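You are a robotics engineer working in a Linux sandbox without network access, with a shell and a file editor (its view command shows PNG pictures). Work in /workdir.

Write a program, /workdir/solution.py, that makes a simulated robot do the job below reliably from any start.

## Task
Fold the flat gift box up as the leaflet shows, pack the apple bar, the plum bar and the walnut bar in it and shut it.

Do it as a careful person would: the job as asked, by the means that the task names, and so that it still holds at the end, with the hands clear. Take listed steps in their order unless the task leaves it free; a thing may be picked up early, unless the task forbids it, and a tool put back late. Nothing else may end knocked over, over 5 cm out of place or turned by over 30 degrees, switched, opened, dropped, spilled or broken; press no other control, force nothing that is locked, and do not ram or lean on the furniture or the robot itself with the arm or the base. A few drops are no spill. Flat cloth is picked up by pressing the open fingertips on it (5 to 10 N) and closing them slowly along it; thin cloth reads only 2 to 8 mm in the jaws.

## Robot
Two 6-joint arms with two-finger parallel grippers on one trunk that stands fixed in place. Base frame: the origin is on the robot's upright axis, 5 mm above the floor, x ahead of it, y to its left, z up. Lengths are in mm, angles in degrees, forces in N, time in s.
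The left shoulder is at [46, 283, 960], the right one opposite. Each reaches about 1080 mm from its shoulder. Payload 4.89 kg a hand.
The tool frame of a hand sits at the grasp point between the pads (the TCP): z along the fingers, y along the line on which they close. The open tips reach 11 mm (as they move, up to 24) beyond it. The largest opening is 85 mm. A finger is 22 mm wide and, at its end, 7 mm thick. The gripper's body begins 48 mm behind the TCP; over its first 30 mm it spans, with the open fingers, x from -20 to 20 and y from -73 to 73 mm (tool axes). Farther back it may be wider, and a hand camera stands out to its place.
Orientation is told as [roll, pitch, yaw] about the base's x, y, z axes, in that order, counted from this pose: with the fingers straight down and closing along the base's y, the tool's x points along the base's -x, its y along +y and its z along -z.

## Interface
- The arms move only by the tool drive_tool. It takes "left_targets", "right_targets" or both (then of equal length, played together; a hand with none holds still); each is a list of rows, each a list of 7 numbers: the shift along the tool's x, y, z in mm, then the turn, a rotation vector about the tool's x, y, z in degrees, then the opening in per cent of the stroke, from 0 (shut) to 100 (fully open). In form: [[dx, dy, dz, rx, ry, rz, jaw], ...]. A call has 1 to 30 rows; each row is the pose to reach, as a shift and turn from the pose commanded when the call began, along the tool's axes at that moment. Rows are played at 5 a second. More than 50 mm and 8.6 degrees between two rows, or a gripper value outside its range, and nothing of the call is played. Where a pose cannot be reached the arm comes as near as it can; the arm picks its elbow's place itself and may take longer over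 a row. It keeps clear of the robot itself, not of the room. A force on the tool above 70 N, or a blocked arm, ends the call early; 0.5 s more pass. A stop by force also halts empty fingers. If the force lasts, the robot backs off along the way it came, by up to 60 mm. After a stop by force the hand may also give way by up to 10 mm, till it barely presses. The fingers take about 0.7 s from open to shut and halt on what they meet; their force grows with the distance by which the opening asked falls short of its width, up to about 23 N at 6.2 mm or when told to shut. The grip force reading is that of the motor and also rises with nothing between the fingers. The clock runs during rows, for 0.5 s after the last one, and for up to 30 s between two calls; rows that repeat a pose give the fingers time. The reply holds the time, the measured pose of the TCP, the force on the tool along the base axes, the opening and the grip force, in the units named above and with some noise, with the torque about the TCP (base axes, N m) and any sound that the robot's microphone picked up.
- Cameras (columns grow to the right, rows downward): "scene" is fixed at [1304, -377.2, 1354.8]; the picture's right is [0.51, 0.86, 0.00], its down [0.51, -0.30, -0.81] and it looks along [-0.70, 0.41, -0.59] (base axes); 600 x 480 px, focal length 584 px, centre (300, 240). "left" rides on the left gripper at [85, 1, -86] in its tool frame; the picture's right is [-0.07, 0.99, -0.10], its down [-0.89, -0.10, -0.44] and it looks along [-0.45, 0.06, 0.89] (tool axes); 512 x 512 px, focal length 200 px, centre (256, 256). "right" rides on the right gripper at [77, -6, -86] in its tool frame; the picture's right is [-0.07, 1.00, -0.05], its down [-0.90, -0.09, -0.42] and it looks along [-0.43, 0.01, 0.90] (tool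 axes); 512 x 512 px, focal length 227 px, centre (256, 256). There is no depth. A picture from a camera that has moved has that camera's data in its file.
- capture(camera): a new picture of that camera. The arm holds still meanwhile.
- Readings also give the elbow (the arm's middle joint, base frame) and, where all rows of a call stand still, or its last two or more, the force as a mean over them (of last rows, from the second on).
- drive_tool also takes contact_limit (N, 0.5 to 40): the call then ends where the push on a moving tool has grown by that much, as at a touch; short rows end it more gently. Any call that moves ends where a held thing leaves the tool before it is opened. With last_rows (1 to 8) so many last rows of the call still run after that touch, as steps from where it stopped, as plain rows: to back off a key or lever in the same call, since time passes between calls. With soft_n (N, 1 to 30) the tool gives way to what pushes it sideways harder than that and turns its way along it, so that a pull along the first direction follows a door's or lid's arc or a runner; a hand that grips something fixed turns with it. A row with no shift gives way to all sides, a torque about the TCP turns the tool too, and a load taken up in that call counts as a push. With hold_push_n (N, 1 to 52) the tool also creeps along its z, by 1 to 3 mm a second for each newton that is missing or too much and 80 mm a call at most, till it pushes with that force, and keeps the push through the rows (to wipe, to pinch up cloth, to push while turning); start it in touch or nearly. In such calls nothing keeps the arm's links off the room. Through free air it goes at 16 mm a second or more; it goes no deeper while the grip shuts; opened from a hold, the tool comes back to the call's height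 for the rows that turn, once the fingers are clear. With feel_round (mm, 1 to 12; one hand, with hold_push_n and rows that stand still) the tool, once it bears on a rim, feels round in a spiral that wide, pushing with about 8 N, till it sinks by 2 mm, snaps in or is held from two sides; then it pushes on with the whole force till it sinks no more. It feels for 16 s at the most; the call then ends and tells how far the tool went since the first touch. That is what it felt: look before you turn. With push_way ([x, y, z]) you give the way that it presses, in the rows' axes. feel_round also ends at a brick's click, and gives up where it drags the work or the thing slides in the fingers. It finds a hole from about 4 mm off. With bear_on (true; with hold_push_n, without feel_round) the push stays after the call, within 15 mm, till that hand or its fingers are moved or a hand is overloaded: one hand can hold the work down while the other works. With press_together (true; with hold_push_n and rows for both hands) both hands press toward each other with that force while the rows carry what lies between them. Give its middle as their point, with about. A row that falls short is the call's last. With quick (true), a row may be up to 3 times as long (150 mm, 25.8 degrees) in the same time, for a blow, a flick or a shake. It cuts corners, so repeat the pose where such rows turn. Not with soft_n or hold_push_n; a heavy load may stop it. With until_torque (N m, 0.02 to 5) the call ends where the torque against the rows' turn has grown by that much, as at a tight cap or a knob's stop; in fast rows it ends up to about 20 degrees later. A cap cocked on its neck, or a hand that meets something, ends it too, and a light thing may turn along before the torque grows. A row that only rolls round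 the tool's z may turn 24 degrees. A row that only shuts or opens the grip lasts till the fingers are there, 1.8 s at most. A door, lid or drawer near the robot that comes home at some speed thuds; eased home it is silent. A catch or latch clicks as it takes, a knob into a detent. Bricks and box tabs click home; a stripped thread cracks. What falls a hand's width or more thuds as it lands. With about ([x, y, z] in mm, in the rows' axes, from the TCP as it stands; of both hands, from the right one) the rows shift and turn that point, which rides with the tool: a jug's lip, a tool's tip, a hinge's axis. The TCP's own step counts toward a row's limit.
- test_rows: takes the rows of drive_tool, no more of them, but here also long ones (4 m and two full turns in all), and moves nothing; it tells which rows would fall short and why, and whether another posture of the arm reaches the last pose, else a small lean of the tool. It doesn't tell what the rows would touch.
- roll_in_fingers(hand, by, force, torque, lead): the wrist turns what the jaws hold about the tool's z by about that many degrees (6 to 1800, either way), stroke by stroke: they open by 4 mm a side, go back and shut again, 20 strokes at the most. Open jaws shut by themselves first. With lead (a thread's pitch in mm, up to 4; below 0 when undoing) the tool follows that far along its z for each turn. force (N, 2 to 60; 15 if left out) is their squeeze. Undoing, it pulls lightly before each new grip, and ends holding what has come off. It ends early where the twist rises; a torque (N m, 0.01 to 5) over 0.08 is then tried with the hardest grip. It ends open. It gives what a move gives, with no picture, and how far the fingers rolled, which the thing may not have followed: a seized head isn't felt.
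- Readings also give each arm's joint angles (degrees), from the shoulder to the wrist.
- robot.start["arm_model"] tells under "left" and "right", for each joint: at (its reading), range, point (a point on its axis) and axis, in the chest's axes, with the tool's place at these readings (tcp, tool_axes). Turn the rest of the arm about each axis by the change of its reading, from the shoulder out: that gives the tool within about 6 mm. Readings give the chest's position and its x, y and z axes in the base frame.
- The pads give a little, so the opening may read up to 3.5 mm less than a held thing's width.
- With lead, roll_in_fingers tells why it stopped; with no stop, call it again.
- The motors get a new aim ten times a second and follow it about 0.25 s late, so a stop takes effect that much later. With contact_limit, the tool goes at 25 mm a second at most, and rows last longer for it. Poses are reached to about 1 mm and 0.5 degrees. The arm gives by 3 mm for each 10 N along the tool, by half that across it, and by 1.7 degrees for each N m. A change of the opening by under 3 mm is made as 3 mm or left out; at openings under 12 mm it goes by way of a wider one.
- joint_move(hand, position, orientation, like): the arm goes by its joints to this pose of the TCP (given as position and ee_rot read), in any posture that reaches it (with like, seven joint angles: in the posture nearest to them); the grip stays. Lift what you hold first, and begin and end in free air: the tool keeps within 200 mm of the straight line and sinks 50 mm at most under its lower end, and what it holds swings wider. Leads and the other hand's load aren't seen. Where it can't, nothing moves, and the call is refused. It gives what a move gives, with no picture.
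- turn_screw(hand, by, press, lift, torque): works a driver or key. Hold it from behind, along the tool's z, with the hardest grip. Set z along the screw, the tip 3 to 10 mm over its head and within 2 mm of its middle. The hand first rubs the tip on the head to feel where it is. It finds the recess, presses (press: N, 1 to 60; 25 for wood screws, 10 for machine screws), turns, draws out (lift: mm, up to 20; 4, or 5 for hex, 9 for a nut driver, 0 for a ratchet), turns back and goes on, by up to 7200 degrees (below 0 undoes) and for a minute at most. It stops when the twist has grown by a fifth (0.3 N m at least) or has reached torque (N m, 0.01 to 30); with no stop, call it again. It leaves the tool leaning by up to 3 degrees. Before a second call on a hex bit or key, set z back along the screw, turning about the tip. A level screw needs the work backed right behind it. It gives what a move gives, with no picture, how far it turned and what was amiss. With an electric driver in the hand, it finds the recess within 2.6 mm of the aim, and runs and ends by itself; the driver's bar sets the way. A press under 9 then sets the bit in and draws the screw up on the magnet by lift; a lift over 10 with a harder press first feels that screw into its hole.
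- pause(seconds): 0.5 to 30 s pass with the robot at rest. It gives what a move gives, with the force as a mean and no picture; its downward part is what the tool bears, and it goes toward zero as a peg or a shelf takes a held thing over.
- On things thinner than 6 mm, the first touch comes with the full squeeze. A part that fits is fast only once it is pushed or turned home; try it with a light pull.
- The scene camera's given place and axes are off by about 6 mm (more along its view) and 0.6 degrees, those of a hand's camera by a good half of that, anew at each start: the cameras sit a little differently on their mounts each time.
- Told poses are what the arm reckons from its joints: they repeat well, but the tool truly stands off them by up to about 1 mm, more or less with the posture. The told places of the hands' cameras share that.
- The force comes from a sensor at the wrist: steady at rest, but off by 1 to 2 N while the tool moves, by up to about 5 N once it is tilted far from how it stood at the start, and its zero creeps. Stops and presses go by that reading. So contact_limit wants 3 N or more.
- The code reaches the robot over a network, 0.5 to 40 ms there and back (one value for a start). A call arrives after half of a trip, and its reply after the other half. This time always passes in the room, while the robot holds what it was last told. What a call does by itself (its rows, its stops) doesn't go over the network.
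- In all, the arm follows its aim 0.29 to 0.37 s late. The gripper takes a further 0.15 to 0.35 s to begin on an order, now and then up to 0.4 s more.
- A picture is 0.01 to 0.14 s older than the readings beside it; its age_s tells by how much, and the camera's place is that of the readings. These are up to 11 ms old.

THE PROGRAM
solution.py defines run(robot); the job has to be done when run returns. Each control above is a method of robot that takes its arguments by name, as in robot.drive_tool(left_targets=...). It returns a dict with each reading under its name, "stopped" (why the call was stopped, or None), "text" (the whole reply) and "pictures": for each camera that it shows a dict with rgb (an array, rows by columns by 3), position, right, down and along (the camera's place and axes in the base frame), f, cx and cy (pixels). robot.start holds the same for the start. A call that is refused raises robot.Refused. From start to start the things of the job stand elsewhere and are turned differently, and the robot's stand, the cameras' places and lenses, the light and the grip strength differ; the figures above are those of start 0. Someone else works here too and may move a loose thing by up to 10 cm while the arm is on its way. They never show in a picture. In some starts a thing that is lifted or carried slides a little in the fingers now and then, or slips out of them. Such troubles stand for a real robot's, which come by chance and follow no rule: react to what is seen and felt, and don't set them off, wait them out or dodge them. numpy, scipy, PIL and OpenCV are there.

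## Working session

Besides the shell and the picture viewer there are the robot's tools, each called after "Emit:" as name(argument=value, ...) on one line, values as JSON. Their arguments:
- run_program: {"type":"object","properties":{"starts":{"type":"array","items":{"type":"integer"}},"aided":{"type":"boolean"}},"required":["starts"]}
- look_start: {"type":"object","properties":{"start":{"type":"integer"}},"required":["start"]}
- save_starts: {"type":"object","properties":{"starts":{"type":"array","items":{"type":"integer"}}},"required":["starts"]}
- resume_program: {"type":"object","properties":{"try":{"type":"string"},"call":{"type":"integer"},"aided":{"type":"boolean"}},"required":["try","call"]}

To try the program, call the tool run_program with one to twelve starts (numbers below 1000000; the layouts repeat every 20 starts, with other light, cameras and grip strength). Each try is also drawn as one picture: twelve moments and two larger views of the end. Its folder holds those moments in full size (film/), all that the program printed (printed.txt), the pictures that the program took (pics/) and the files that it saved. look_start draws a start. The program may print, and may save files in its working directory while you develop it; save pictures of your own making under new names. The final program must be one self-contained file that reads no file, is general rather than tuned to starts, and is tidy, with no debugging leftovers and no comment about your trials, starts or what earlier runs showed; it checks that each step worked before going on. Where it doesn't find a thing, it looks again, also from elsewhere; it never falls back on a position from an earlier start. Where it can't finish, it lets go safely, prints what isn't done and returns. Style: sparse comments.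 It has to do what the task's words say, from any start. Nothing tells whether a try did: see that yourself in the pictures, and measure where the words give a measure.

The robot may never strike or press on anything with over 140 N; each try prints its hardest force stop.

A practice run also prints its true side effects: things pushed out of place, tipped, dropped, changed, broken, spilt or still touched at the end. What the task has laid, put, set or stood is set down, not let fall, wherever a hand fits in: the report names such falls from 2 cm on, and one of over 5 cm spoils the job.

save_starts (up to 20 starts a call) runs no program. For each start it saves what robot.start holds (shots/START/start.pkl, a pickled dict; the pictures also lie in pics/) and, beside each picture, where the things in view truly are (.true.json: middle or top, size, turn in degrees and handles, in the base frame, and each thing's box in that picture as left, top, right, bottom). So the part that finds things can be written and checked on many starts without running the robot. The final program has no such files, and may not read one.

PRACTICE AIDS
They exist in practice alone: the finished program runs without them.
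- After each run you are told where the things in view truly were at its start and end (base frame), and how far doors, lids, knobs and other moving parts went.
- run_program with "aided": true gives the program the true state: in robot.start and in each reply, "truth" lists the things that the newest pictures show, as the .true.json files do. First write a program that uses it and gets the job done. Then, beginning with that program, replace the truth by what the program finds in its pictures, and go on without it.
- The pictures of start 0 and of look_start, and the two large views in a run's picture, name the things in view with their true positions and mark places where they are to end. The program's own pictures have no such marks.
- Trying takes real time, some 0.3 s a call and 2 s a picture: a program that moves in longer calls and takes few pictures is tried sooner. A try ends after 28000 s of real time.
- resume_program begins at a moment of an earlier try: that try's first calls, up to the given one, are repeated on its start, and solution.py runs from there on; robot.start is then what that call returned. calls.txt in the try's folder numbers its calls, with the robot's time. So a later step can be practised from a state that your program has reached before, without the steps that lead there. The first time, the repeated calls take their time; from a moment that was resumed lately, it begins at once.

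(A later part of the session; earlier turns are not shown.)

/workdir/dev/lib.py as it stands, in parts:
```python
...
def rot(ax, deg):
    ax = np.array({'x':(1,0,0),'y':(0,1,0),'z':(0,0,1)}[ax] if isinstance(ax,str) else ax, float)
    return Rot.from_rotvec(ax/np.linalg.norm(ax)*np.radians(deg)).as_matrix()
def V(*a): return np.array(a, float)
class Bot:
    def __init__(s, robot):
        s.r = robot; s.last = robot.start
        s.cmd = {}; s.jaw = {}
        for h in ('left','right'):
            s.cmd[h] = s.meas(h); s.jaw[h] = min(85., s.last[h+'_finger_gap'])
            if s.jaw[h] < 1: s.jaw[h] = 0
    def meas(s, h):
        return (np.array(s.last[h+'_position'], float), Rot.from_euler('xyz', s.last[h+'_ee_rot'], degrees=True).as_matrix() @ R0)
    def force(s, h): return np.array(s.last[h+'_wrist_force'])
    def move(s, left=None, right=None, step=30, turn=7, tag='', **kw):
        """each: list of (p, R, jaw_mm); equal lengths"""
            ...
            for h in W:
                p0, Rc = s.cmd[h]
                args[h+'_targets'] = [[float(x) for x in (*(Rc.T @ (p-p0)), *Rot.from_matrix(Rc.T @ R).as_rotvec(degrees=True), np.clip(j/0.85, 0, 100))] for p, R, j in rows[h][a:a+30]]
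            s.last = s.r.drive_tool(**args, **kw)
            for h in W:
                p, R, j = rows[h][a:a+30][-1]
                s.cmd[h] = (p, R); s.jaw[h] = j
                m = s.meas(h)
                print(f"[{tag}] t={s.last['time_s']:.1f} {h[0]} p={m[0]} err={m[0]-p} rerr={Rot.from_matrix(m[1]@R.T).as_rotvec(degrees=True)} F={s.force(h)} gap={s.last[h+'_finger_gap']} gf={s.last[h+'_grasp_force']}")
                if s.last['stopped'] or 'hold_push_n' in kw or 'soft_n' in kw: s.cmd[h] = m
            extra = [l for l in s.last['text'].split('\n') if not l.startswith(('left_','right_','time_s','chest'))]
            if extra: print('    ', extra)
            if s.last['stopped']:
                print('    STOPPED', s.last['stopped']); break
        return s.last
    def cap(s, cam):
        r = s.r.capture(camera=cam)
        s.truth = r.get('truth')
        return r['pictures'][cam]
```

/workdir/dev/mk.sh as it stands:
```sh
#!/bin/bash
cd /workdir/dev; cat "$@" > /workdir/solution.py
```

View /workdir/runs/002_start0/film.png

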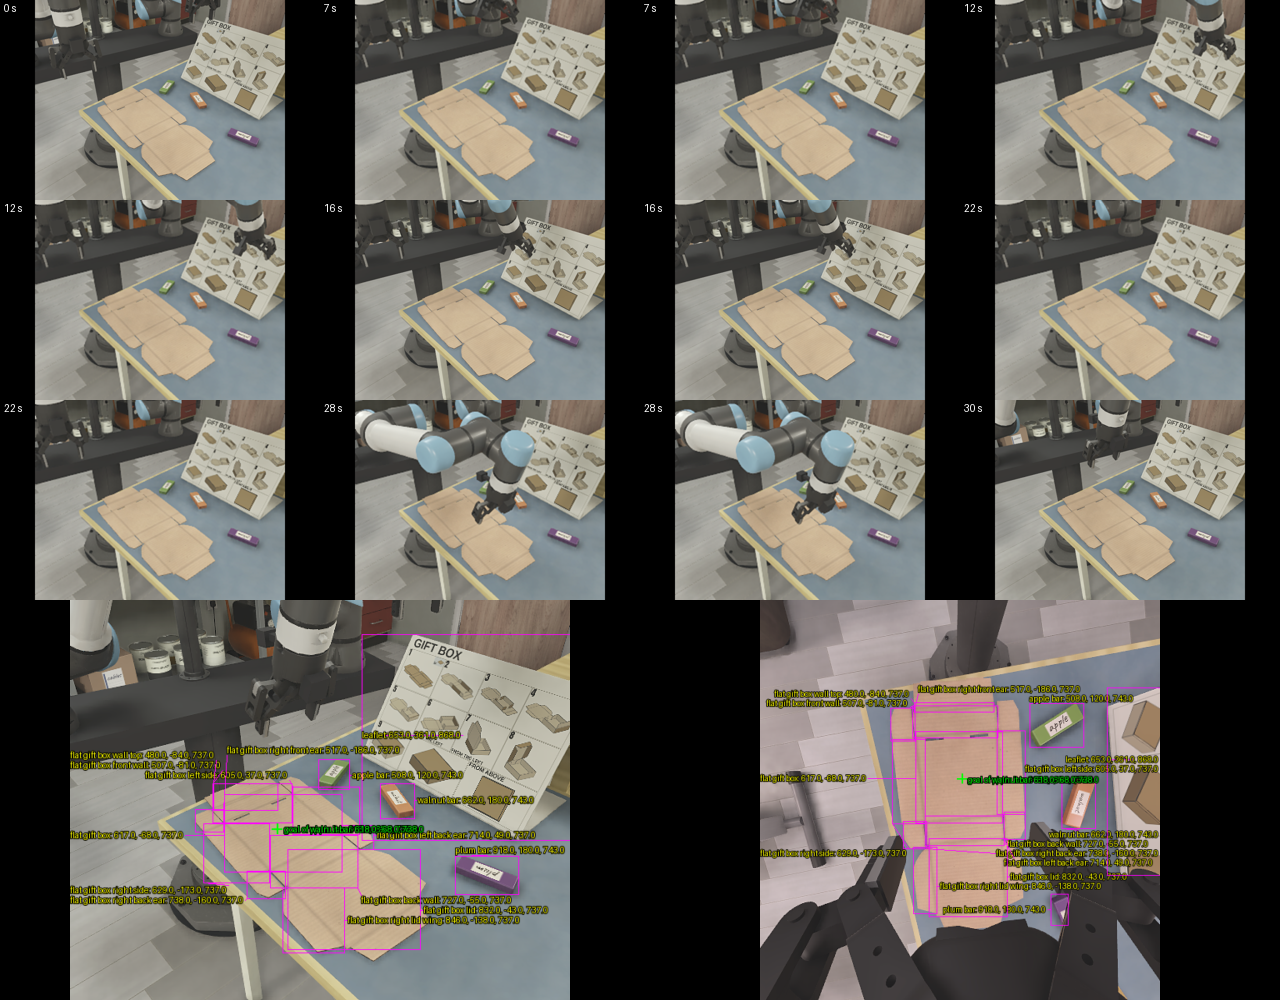

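```bash
cd /workdir; cat > dev/mont.py <<'E'
import sys, glob
from PIL import Image, ImageDraw
# usage: mont.py out cols scale files...
out, cols, sc = sys.argv[1], int(sys.argv[2]), float(sys.argv[3])
fs = sys.argv[4:]
ims = []
for f in fs:
    im = Image.open(f).convert('RGB')
    if 'left' in f or 'right' in f: im = im.rotate(180)
    im = im.resize((int(im.width*sc), int(im.height*sc)), Image.LANCZOS)
    ImageDraw.Draw(im).text((3,3), f.split('/')[-1], fill=(255,255,0))
    ims.append(im)
w = max(i.width for i in ims); h = max(i.height for i in ims)
M = Image.new('RGB', (w*cols, h*((len(ims)+cols-1)//cols)))
for k, im in enumerate(ims): M.paste(im, (k%cols*w, k//cols*h))
M.save(out)
E
cd runs/002_start0/pics; python3 /workdir/dev/mont.py /tmp/a.png 3 1.25 006_left.png 008_left.png 011_left.png 017_left.png 015_left.png 013_left.png;  python3 /workdir/dev/mont.py /tmp/b.png 2 1.4 02*_right.png
```

```text
(no output)
```

View /tmp/a.png

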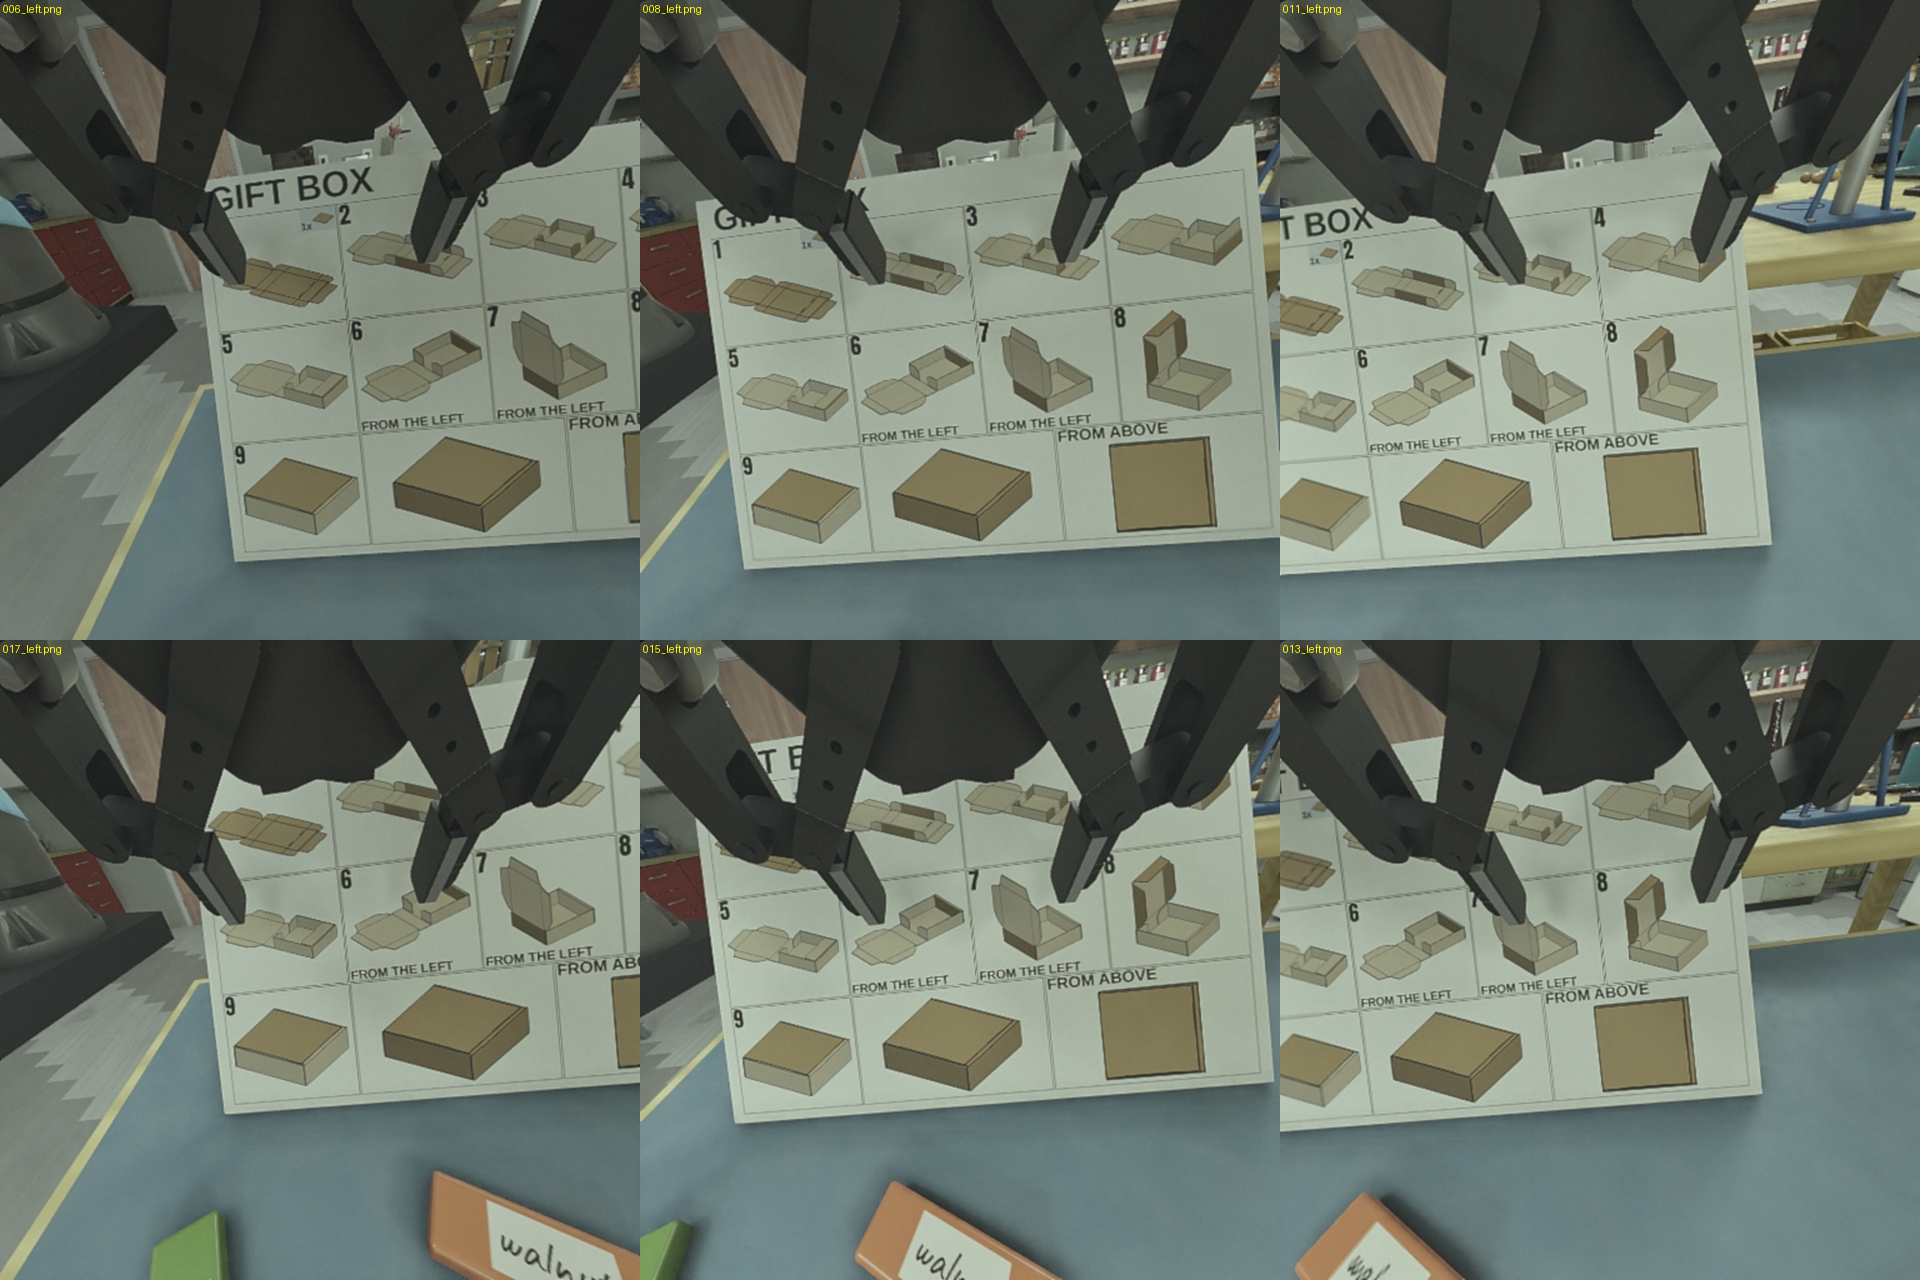

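View /tmp/b.png

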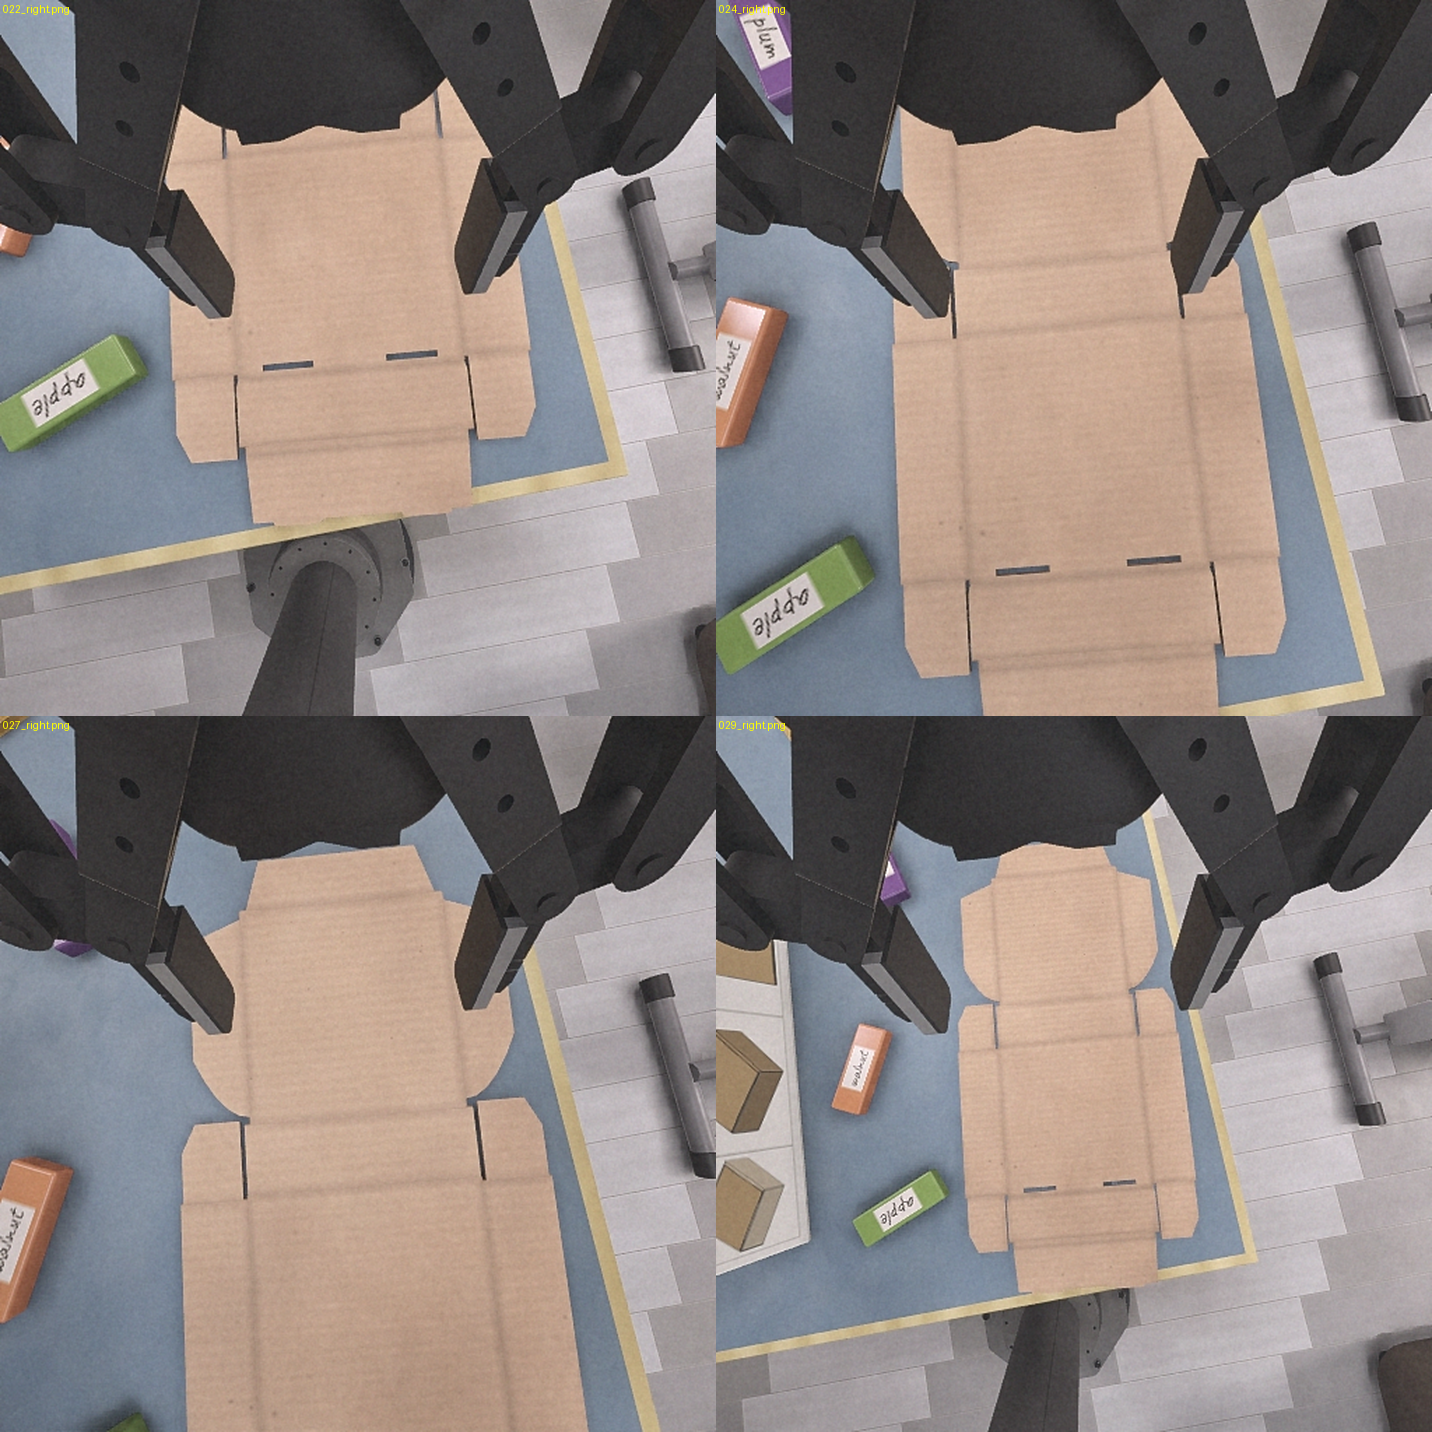

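```bash
cd /workdir; cat > dev/vis.py <<'E'
import numpy as np, cv2, json
from PIL import Image
def load(f):
    d = json.load(open(f.replace('.png','.json')))
    d = {k: (np.array(v) if isinstance(v, list) else v) for k, v in d.items()}
    d['rgb'] = np.array(Image.open(f).convert('RGB')); return d
def proj(pic, P):
    q = np.asarray(P, float) - pic['position']
    z = q @ pic['along']
    return np.stack([pic['cx'] + pic['f']*(q @ pic['right'])/z, pic['cy'] + pic['f']*(q @ pic['down'])/z], -1), z
def ortho(pic, o, ex, ey, us, vs):
    U, Vv = np.meshgrid(us, vs)
    P = o + U[..., None]*ex + Vv[..., None]*ey
    uv, z = proj(pic, P)
    uv[z < 10] = -100
    return cv2.remap(pic['rgb'], (uv[..., 0]-.5).astype('f4'), (uv[..., 1]-.5).astype('f4'), cv2.INTER_CUBIC)
E
cd dev; python3 - <<'E'
from vis import *
a=np.radians(-83.4); ex=np.array([np.cos(a),np.sin(a),0]); ey=np.array([-np.sin(a),np.cos(a),0])
o=np.array([617,-68,738.])
S=3
outs=[]
for f,(v0,v1) in [('022',(-210,-40)),('024',(-40,140)),('027',(140,360))]:
    p=load(f'../runs/002_start0/pics/{f}_right.png')
    outs.append(ortho(p,o,ey,ex,np.arange(v0,v1,1/S),np.arange(-150,150,1/S)))
im=np.ascontiguousarray(np.hstack(outs))
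ov=im.copy()
for v in range(-200,360,20):
    cv2.line(ov,((v+210)*S,0),((v+210)*S,900),(0,0,255),1); cv2.putText(im,str(v),((v+210)*S-12,12),0,0.4,(255,255,0));cv2.putText(ov,str(v),((v+210)*S-12,12),0,0.4,(255,255,0))
for u in range(-140,150,20):
    cv2.line(ov,(0,(u+150)*S),(2000,(u+150)*S),(0,0,255),1); cv2.putText(im,str(u),(0,(u+150)*S),0,0.4,(255,255,0));cv2.putText(ov,str(u),(0,(u+150)*S),0,0.4,(255,255,0))
Image.fromarray(cv2.addWeighted(im,.8,ov,.2,0)).save('/tmp/a.png')
im=Image.open('../runs/002_start0/pics/008_left.png').rotate(180).crop((40,130,512,470)).resize((1652,1190),Image.LANCZOS).save('/tmp/b.png')
E
```

```text
(no output)
```

View /tmp/a.png

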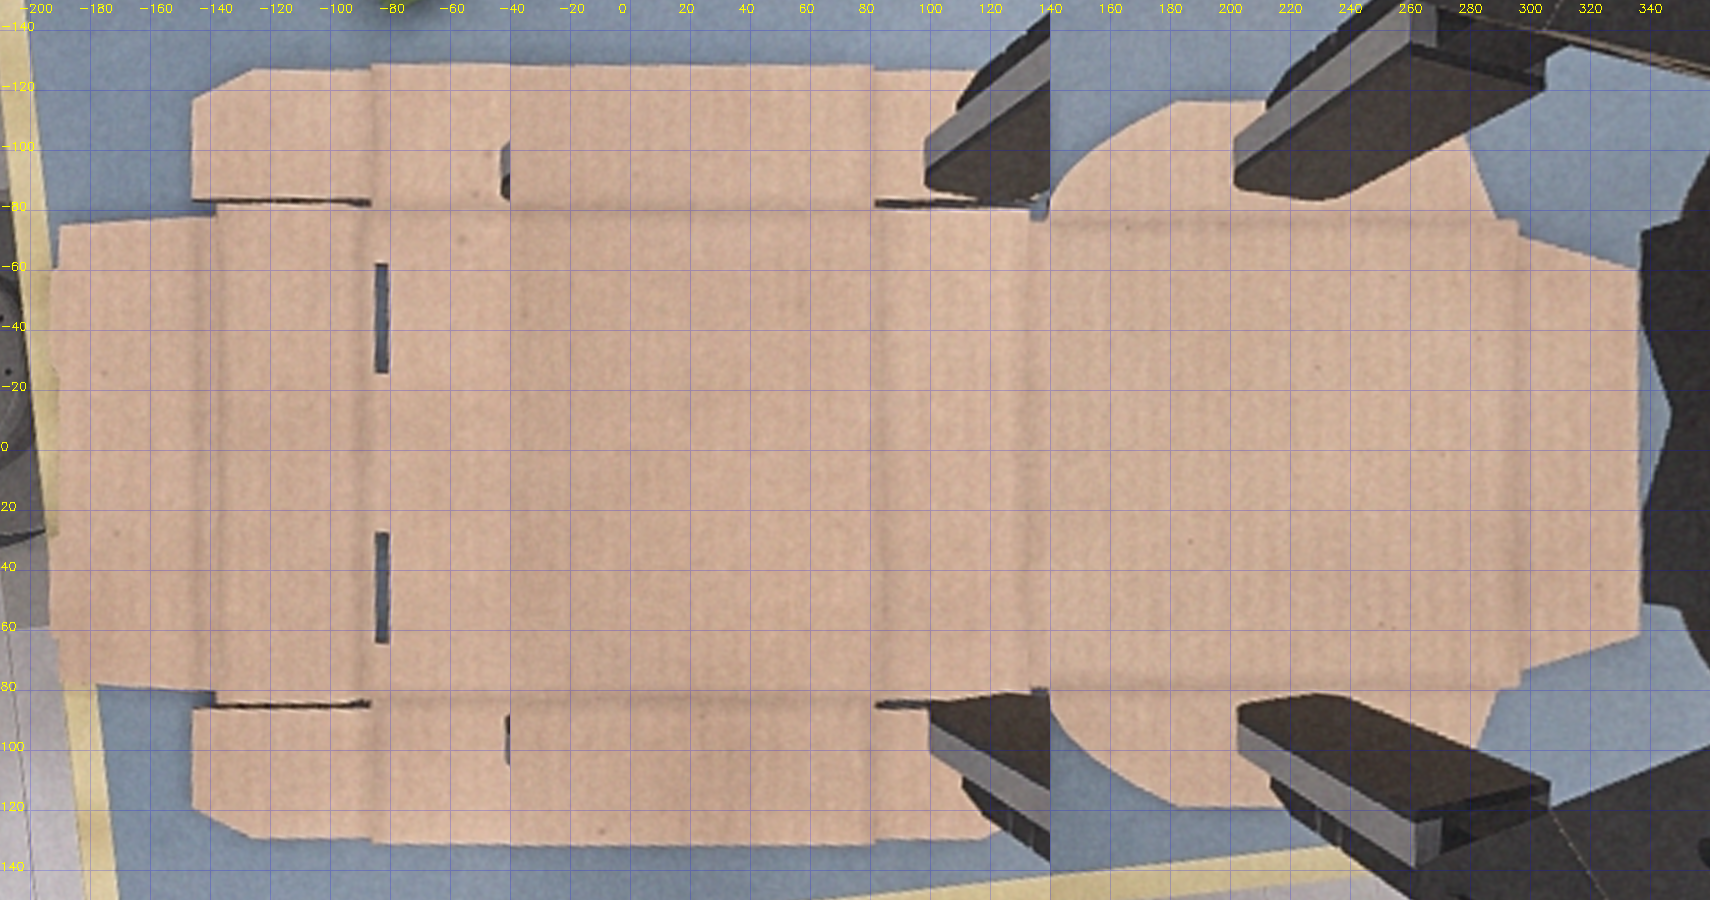

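View /tmp/b.png

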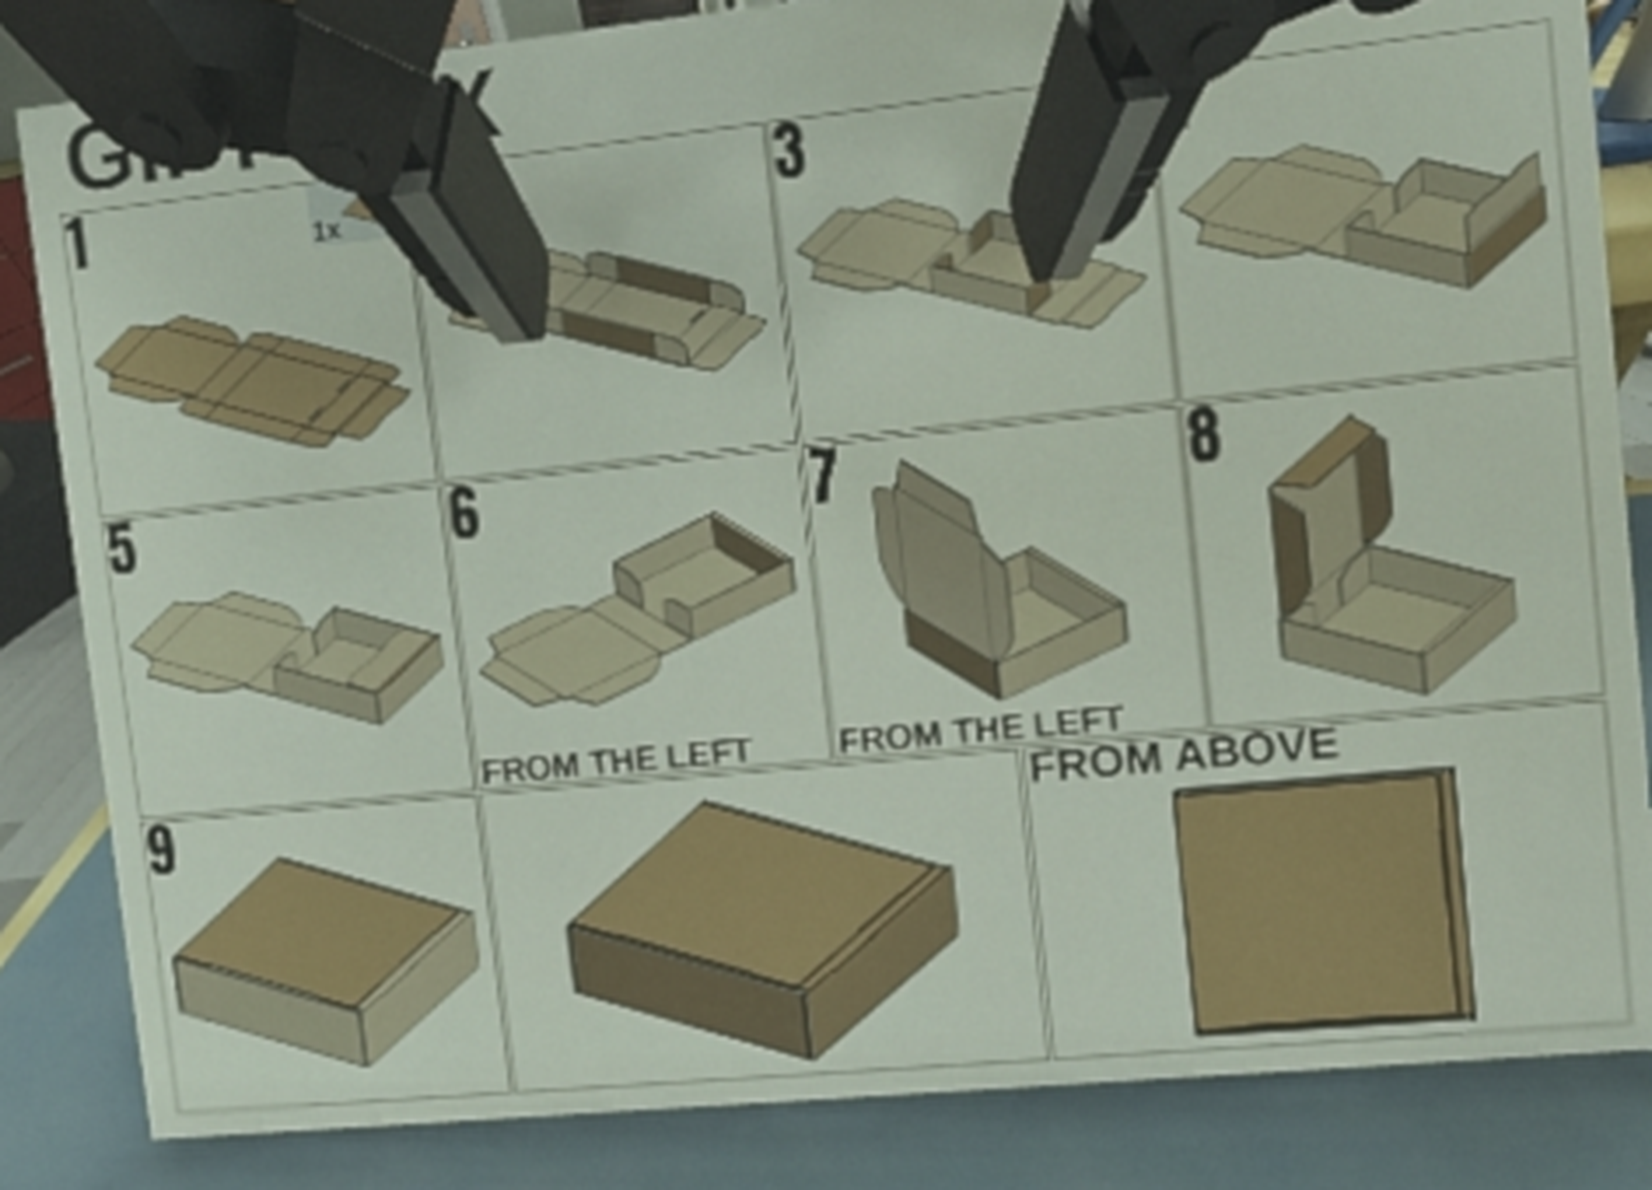

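```bash
cd /workdir; python3 - <<'E'
s=open('dev/lib.py').read()
s=s.replace("""if not l.startswith(('left_','right_','time_s','chest'))]""","""if not l.startswith(('left_','right_','time_s','chest','left joints','right joints'))]
            s.show()""")
s=s.replace("""if s.last['stopped'] or 'hold_push_n'""","""if s.last['stopped'] or 'short by' in s.last['text'] or 'hold_push_n'""")
s=s.replace("""p={m[0]} err={m[0]-p} rerr={Rot.from_matrix(m[1]@R.T).as_rotvec(degrees=True)} F={s.force(h)}""","""tip={(m[0]+m[1][:,2]*tipz(j)-s.o)@s.B} err={(m[0]-p)@s.B} rerr={Rot.from_matrix(m[1]@R.T).as_rotvec(degrees=True)@s.B} F={s.force(h)@s.B}""")
s=s.replace("""        s.cmd = {}; s.jaw = {}
""","""        s.cmd = {}; s.jaw = {}; s.o = V(0,0,0); s.B = np.eye(3)
""")
s+='''
    def show(s, r=None):
        T = (r or s.last).get('truth')
        if not T: return
        out = ''
        for t in T:
            n = t['name'].replace('flat gift box', '').strip()
            if n == '': out = f"box {t['centre']} {t['yaw']} tilt {t['tilt']} " + out
            elif 'now' in t and abs(t['now']) > .5: out += f"{SHORT[n]}={t['now']:.0f} "
        print('      T:', out)
    def pose(s, tip, z, x, gap=0., off=(0,0,0)):
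        """box-frame pose: fingertip point, finger direction z, camera side x; off: tool-axes offset of the point from the tips' middle"""
        z = V(*z)/np.linalg.norm(z); x = V(*x); x = x-z*(x@z); x /= np.linalg.norm(x)
        R = s.B @ np.c_[x, np.cross(z, x), z]
        return (s.o + s.B @ V(*tip) - R @ (V(*off)+V(0,0,tipz(gap))), R, gap)
    def tip(s, h, off=(0,0,0)):
        p, R = s.meas(h)
        return (p + R @ (V(*off)+V(0,0,tipz(s.jaw[h]))) - s.o) @ s.B
def tipz(gap): return np.sqrt(57.5**2-(gap/2-5.6)**2)-33
def sd(a): return np.sin(np.radians(a))
def cd(a): return np.cos(np.radians(a))
SHORT = {'right side':'RS','left side':'LS','right front ear':'RFE','left front ear':'LFE','right back ear':'RBE','left back ear':'LBE','front wall':'FW','wall top':'WT','inner wall':'IW','back wall':'BW','lid':'LID','lid flap':'FLAP','right lid wing':'RW','left lid wing':'LW'}
'''
open('dev/lib.py','w').write(s)
E
cat > dev/e2.py <<'E'
def run(robot):
    b = Bot(robot); P = b.pose
    b.o = V(617,-68,735.3); b.B = rot('z', -83.4)
    zl = (sd(25),0,-cd(25)); xl = (-1,0,0)
    zr = (-sd(8),0,-cd(8)); xr = (0,-1,0)
    b.move(left=[P((-40,0,200), zl, xl)], right=[P((150,0,150), zr, xr)], step=45)
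    b.move(left=[P((-20,0,12), zl, xl)], right=[P((150,0,10), zr, xr)], step=45)
    b.move(left=[P((-20,0,-5), zl, xl)], step=2, contact_limit=12, tag='hold')
    b.move(right=[P((150,0,-8), zr, xr)], step=1.5, contact_limit=4, tag='table')
    t = b.tip('right'); z0 = t[2] + 0.7
    b.move(right=[P((150,0,z0+1), zr, xr), P((142,0,z0), zr, xr)], tag='up')
    b.move(right=[P((128,0,z0), zr, xr)], step=1, contact_limit=4, tag='edge')
    b.cap('right')
    t = b.tip('right'); u0 = t[0]
    for angs in ([3,6,10], [15,20], [25,30], [35,40]):
        b.move(right=[P((u0-1-48*(1-cd(a))-a*.03,0,z0+48*sd(a)), zr, xr) for a in angs], step=3, tag=f'arc{angs[-1]}')
    b.cap('right')
    b.move(right=[P((110,0,30), zr, xr)], step=3, tag='push')
    b.move(right=[P((140,0,30), zr, xr)], step=10, tag='back')
    b.move(right=[P((90,0,25), zr, xr)], step=5, tag='push90')
    b.cap('right')
    b.move(right=[P((140,0,30), zr, xr)], step=10, tag='back')
    b.move(right=[P((90,0,30), zr, xr),P((72,0,35), zr, xr)], step=5, tag='push120')
    b.move(right=[P((140,0,35), zr, xr)], step=10, tag='back')
    b.show(robot.pause(seconds=10))
    b.move(right=[P((90,0,30), zr, xr),P((72,0,35), zr, xr),P((58,0,25), zr, xr)], step=5, tag='push150')
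    b.move(right=[P((72,0,35), zr, xr),P((140,0,35), zr, xr)], step=10, tag='back')
    b.show(robot.pause(seconds=10))
    b.cap('scene')
E
dev/mk.sh lib.py e2.py
```

```text
(no output)
```

Emit:
run_program(starts=[0], aided=true)

```text
start 0: the program ran to its end; ended at 61 s after 24 calls; force stops 0; side effects: orchard box is still touched; picture: runs/003_start0/film.png
truly, at the start (base frame, mm): flat gift box middle [617.0, -68.0, 737.0], turned -83.0 degrees; apple bar middle [508.0, 120.0, 743.0], turned 124.0 degrees; flat gift box inside top [618.0, -68.0, 738.0], turned -83.0 degrees; plum bar middle [918.0, 180.0, 743.0], turned -153.0 degrees; walnut bar middle [662.0, 180.0, 743.0], turned -14.0 degrees; flat gift box right side middle [629.0, -173.0, 737.0], turned to 0.0 degrees (shut 90.0, open 0.0); flat gift box right front ear middle [517.0, -186.0, 737.0], turned to -0.0 degrees (shut 90.0, open 0.0); leaflet middle [653.0, 361.0, 868.0], turned 11.0 degrees; flat gift box right back ear middle [738.0, -160.0, 737.0], turned to 0.0 degrees (shut 90.0, open 0.0); flat gift box front wall middle [507.0, -81.0, 737.0], turned to -0.0 degrees (shut 90.0, open 0.0); flat gift box wall top middle [480.0, -84.0, 737.0], turned to -0.0 degrees (shut 90.0, open 0.0); flat gift box inner wall middle [453.0, -87.0, 737.0], turned to 0.0 degrees (shut 90.0, open 0.0); flat gift box back wall middle [727.0, -55.0, 737.0], turned to -0.0 degrees (shut 90.0, open 0.0); flat gift box right lid wing middle [846.0, -138.0, 737.0], turned to 0.0 degrees (shut 90.0, open 0.0); flat gift box left side middle [605.0, 37.0, 737.0], turned to 0.0 degrees (shut 90.0, open 0.0); flat gift box left front ear middle [493.0, 24.0, 737.0], turned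 to -0.0 degrees (shut 90.0, open 0.0)
truly, at the end (base frame, mm): flat gift box middle [617.0, -65.0, 737.0], turned -84.0 degrees; apple bar middle [508.0, 120.0, 743.0], turned 124.0 degrees; flat gift box inside top [618.0, -65.0, 738.0], turned -84.0 degrees; plum bar middle [918.0, 180.0, 743.0], turned -153.0 degrees; walnut bar middle [662.0, 180.0, 743.0], turned -14.0 degrees; flat gift box right side middle [629.0, -170.0, 737.0], turned to -0.0 degrees (shut 90.0, open 0.0); flat gift box left side middle [605.0, 40.0, 737.0], turned to 0.0 degrees (shut 90.0, open 0.0); flat gift box front wall middle [507.0, -78.0, 737.0], turned to 0.0 degrees (shut 90.0, open 0.0); flat gift box back wall middle [727.0, -53.0, 737.0], turned to -0.0 degrees (shut 90.0, open 0.0); flat gift box right back ear middle [738.0, -158.0, 737.0], turned to 0.0 degrees (shut 90.0, open 0.0); flat gift box right front ear middle [517.0, -183.0, 737.0], turned to 0.0 degrees (shut 90.0, open 0.0); flat gift box left front ear middle [493.0, 27.0, 737.0], turned to 0.0 degrees (shut 90.0, open 0.0); flat gift box left back ear middle [714.0, 52.0, 737.0], turned to 0.0 degrees (shut 90.0, open 0.0); flat gift box wall top middle [479.0, -81.0, 737.0], turned to -0.0 degrees (shut 90.0, open 0.0); flat gift box inner wall middle [453.0, -84.0, 737.0], turned to -0.0 degrees (shut 90.0, open 0.0); flat gift box lid middle [832.0, -41.0, 737.0], turned to 0.0 degrees (shut 90.0, open 0.0)
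truly, parts that move: flat gift box right side turns from 90 (shut) to 0 (open) degrees: 0 at the start, 0 to 0 on the way, -0 at the end; flat gift box right front ear turns from 90 (shut) to 0 (open) degrees: -0 at the start, -0 to -0 on the way, 0 at the end; flat gift box right back ear turns from 90 (shut) to 0 (open) degrees: 0 at the start, 0 to 0 on the way, 0 at the end; flat gift box front wall turns from 90 (shut) to 0 (open) degrees: -0 at the start, -0 to -0 on the way, 0 at the end; flat gift box wall top turns from 90 (shut) to 0 (open) degrees: -0 at the start, -0 to -0 on the way, -0 at the end; flat gift box inner wall turns from 90 (shut) to 0 (open) degrees: 0 at the start, 0 to 0 on the way, -0 at the end; flat gift box back wall turns from 90 (shut) to 0 (open) degrees: -0 at the start, -0 to -0 on the way, -0 at the end; flat gift box right lid wing turns from 90 (shut) to 0 (open) degrees: 0 at the start, 0 to 0 on the way, 0 at the end
18.4
      T: box [617.0, -65.0, 737.0] -84.0 tilt 0 
     ["stopped in row 13 (right hand): the force on the tool changed by as much as was asked; the commanded pose now lies on the row's line, as far along as the tool got"]
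    STOPPED stopped in row 13 (right hand): the force on the tool changed by as much as was asked; the commanded pose now lies on the row's line, as far along as the tool got
[arc10] t=15.3 r tip=[129.5  -0.3   8.5] err=[-0.2 -0.4 -0.8] rerr=[ 0.1 -0.  -0.1] F=[-0.2 -0.4 -0.6] gap=0.0 gf=19.1
      T: box [617.0, -65.0, 737.0] -84.0 tilt 0 
[arc20] t=16.8 r tip=[127.1   0.1  16.8] err=[-0.1  0.  -0.6] rerr=[ 0.2 -0.  -0.1] F=[0.2 0.1 0.1] gap=0.0 gf=18.6
      T: box [617.0, -65.0, 737.0] -84.0 tilt 0 
[arc30] t=18.3 r tip=[122.6  -0.1  24.4] err=[-0.7 -0.2 -0.6] rerr=[ 0.1 -0.  -0.1] F=[ 0.3 -0.   0. ] gap=0.0 gf=18.4
      T: box [617.0, -65.0, 737.0] -84.0 tilt 0 
[arc40] t=19.9 r tip=[118.    0.2  31.2] err=[-0.2  0.1 -0.7] rerr=[ 0.1 -0.  -0.1] F=[-0.  -0.1 -1.3] gap=0.0 gf=18.5
      T: box [617.0, -65.0, 737.0] -84.0 tilt 0 
[push] t=21.2 r tip=[110.    0.3  29.3] err=[-0.   0.2 -0.7] rerr=[ 0.2 -0.  -0.1] F=[-0.4 -0.2 -0.1] gap=0.0 gf=18.5
      T: box [617.0, -65.0, 737.0] -84.0 tilt 0 
[back] t=22.5 r tip=[140.1   0.1  28.9] err=[ 0.1  0.  -1.1] rerr=[ 0.2 -0.  -0.1] F=[-0.3 -0.3  0.4] gap=0.0 gf=19.4
      T: box [617.0, -65.0, 737.0] -84.0 tilt 0 
[push90] t=25.5 r tip=[90.2 -0.3 24.7] err=[ 0.2 -0.4 -0.3] rerr=[ 0.1 -0.  -0.1] F=[ 0.7 -0.4 -0.6] gap=0.0 gf=18.3
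      T: box [617.0, -65.0, 737.0] -84.0 tilt 0 
[back] t=27.4 r tip=[139.8   0.2  29.5] err=[-0.2  0.1 -0.5] rerr=[ 0.2 -0.  -0.1] F=[-0.2 -0.2  0.4] gap=0.0 gf=18.8
      T: box [617.0, -65.0, 737.0] -84.0 tilt 0 
[push120] t=30.9 r tip=[71.6  0.2 34.1] err=[-0.4  0.2 -0.9] rerr=[ 0.1 -0.  -0.1] F=[0.1 0.1 0.3] gap=0.0 gf=18.9
      T: box [617.0, -65.0, 737.0] -84.0 tilt 0 
[back] t=33.0 r tip=[139.8  -0.1  34.3] err=[-0.2 -0.2 -0.7] rerr=[ 0.2 -0.  -0.1] F=[-0.4  0.2 -0.1] gap=0.0 gf=18.2
      T: box [617.0, -65.0, 737.0] -84.0 tilt 0 
      T: box [617.0, -65.0, 737.0] -84.0 tilt 0 
[push150] t=48.1 r tip=[58.   0.3 24.3] err=[-0.   0.3 -0.7] rerr=[ 0.1 -0.  -0.2] F=[ 0.1 -0.5  0.3] gap=0.0 gf=18.6
      T: box [617.0, -65.0, 737.0] -84.0 tilt 0 
[back] t=50.6 r tip=[139.7   0.   34.5] err=[-0.3 -0.  -0.5] rerr=[ 0.1 -0.  -0.1] F=[-0.5 -0.1  0.4] gap=0.0 gf=18.6
      T: box [617.0, -65.0, 737.0] -84.0 tilt 0 
      T: box [617.0, -65.0, 737.0] -84.0 tilt 0
```

```bash
cd /workdir; cat $(ls -d runs/* | tail -1)/printed.txt | cut -c1-200
```

```text
[] t=3.3 l tip=[-40.2  -0.5 199.3] err=[-0.2 -0.5 -0.7] rerr=[0.1 0.1 0. ] F=[-1.2 -0.3 -0.2] gap=0.0 gf=19.0
[] t=3.3 r tip=[149.8  -0.1 150.2] err=[-0.2 -0.1  0.2] rerr=[ 0.1 -0.  -0.1] F=[-0.2 -0.1  0.5] gap=0.0 gf=18.4
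      T: box [617.0, -68.0, 737.0] -83.0 tilt 0 
[] t=5.0 l tip=[-20.3  -0.6  12.1] err=[-0.3 -0.6  0.1] rerr=[0.  0.  0.1] F=[-0.9 -0.1  0.3] gap=0.0 gf=18.2
[] t=5.0 r tip=[149.9   0.2  10.2] err=[-0.1  0.2  0.2] rerr=[ 0.1 -0.  -0.1] F=[-0.5 -0.1  0.7] gap=0.0 gf=18.0
      T: box [617.0, -68.0, 737.0] -83.0 tilt 0 
[hold] t=7.1 l tip=[-20.5  -0.7   7.3] err=[-0.5 -0.8 12.3] rerr=[0.1 0.  0.1] F=[-0.6  0.1  1.6] gap=0.0 gf=13.2
      T: box [617.0, -68.0, 737.0] -83.0 tilt 0 
     ["stopped in row 8 (left hand): the force on the tool changed by as much as was asked; the commanded pose now lies on the row's line, as far along as the tool got"]
    STOPPED stopped in row 8 (left hand): the force on the tool changed by as much as was asked; the commanded pose now lies on the row's line, as far along as the tool got
[table] t=9.5 r tip=[150.    0.6   0.3] err=[0.  0.6 8.3] rerr=[ 0.1 -0.  -0.1] F=[-0.1  0.1  0.1] gap=0.0 gf=18.1
      T: box [617.0, -68.0, 737.0] -83.0 tilt 0 
     ["stopped in row 9 (right hand): the force on the tool changed by as much as was asked; the commanded pose now lies on the row's line, as far along as the tool got"]
    STOPPED stopped in row 9 (right hand): the force on the tool changed by as much as was asked; the commanded pose now lies on the row's line, as far along as the tool got
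[up] t=10.6 r tip=[141.4  -0.5   1. ] err=[-0.6 -0.5 -0. ] rerr=[ 0.1 -0.  -0.1] F=[-0.2 -0.3  0.2] gap=0.0 gf=18.1
      T: box [617.0, -68.0, 737.0] -83.0 tilt 0 
[edge] t=13.7 r tip=[131.7  -0.4   1.7] err=[ 3.7 -0.4  0.7] rerr=[ 0.1 -0.  -0.1] F=[ 0.2 -0.2  0.8] gap=0.0 gf=18.4
      T: box [617.0, -65.0, 737.0] -84.0 tilt 0 
     ["stopped in row 13 (right hand): the force on the tool changed by as much as was asked; the commanded pose now lies on the row's line, as far along as the tool got"]
    STOPPED stopped in row 13 (right hand): the force on the tool changed by as much as was asked; the commanded pose now lies on the row's line, as far along as the tool got
[arc10] t=15.3 r tip=[129.5  -0.3   8.5] err=[-0.2 -0.4 -0.8] rerr=[ 0.1 -0.  -0.1] F=[-0.2 -0.4 -0.6] gap=0.0 gf=19.1
      T: box [617.0, -65.0, 737.0] -84.0 tilt 0 
[arc20] t=16.8 r tip=[127.1   0.1  16.8] err=[-0.1  0.  -0.6] rerr=[ 0.2 -0.  -0.1] F=[0.2 0.1 0.1] gap=0.0 gf=18.6
      T: box [617.0, -65.0, 737.0] -84.0 tilt 0 
[arc30] t=18.3 r tip=[122.6  -0.1  24.4] err=[-0.7 -0.2 -0.6] rerr=[ 0.1 -0.  -0.1] F=[ 0.3 -0.   0. ] gap=0.0 gf=18.4
      T: box [617.0, -65.0, 737.0] -84.0 tilt 0 
[arc40] t=19.9 r tip=[118.    0.2  31.2] err=[-0.2  0.1 -0.7] rerr=[ 0.1 -0.  -0.1] F=[-0.  -0.1 -1.3] gap=0.0 gf=18.5
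      T: box [617.0, -65.0, 737.0] -84.0 tilt 0 
[push] t=21.2 r tip=[110.    0.3  29.3] err=[-0.   0.2 -0.7] rerr=[ 0.2 -0.  -0.1] F=[-0.4 -0.2 -0.1] gap=0.0 gf=18.5
      T: box [617.0, -65.0, 737.0] -84.0 tilt 0 
[back] t=22.5 r tip=[140.1   0.1  28.9] err=[ 0.1  0.  -1.1] rerr=[ 0.2 -0.  -0.1] F=[-0.3 -0.3  0.4] gap=0.0 gf=19.4
      T: box [617.0, -65.0, 737.0] -84.0 tilt 0 
[push90] t=25.5 r tip=[90.2 -0.3 24.7] err=[ 0.2 -0.4 -0.3] rerr=[ 0.1 -0.  -0.1] F=[ 0.7 -0.4 -0.6] gap=0.0 gf=18.3
      T: box [617.0, -65.0, 737.0] -84.0 tilt 0 
[back] t=27.4 r tip=[139.8   0.2  29.5] err=[-0.2  0.1 -0.5] rerr=[ 0.2 -0.  -0.1] F=[-0.2 -0.2  0.4] gap=0.0 gf=18.8
      T: box [617.0, -65.0, 737.0] -84.0 tilt 0 
[push120] t=30.9 r tip=[71.6  0.2 34.1] err=[-0.4  0.2 -0.9] rerr=[ 0.1 -0.  -0.1] F=[0.1 0.1 0.3] gap=0.0 gf=18.9
      T: box [617.0, -65.0, 737.0] -84.0 tilt 0 
[back] t=33.0 r tip=[139.8  -0.1  34.3] err=[-0.2 -0.2 -0.7] rerr=[ 0.2 -0.  -0.1] F=[-0.4  0.2 -0.1] gap=0.0 gf=18.2
      T: box [617.0, -65.0, 737.0] -84.0 tilt 0 
      T: box [617.0, -65.0, 737.0] -84.0 tilt 0 
[push150] t=48.1 r tip=[58.   0.3 24.3] err=[-0.   0.3 -0.7] rerr=[ 0.1 -0.  -0.2] F=[ 0.1 -0.5  0.3] gap=0.0 gf=18.6
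      T: box [617.0, -65.0, 737.0] -84.0 tilt 0 
[back] t=50.6 r tip=[139.7   0.   34.5] err=[-0.3 -0.  -0.5] rerr=[ 0.1 -0.  -0.1] F=[-0.5 -0.1  0.4] gap=0.0 gf=18.6
      T: box [617.0, -65.0, 737.0] -84.0 tilt 0 
      T: box [617.0, -65.0, 737.0] -84.0 tilt 0 
```

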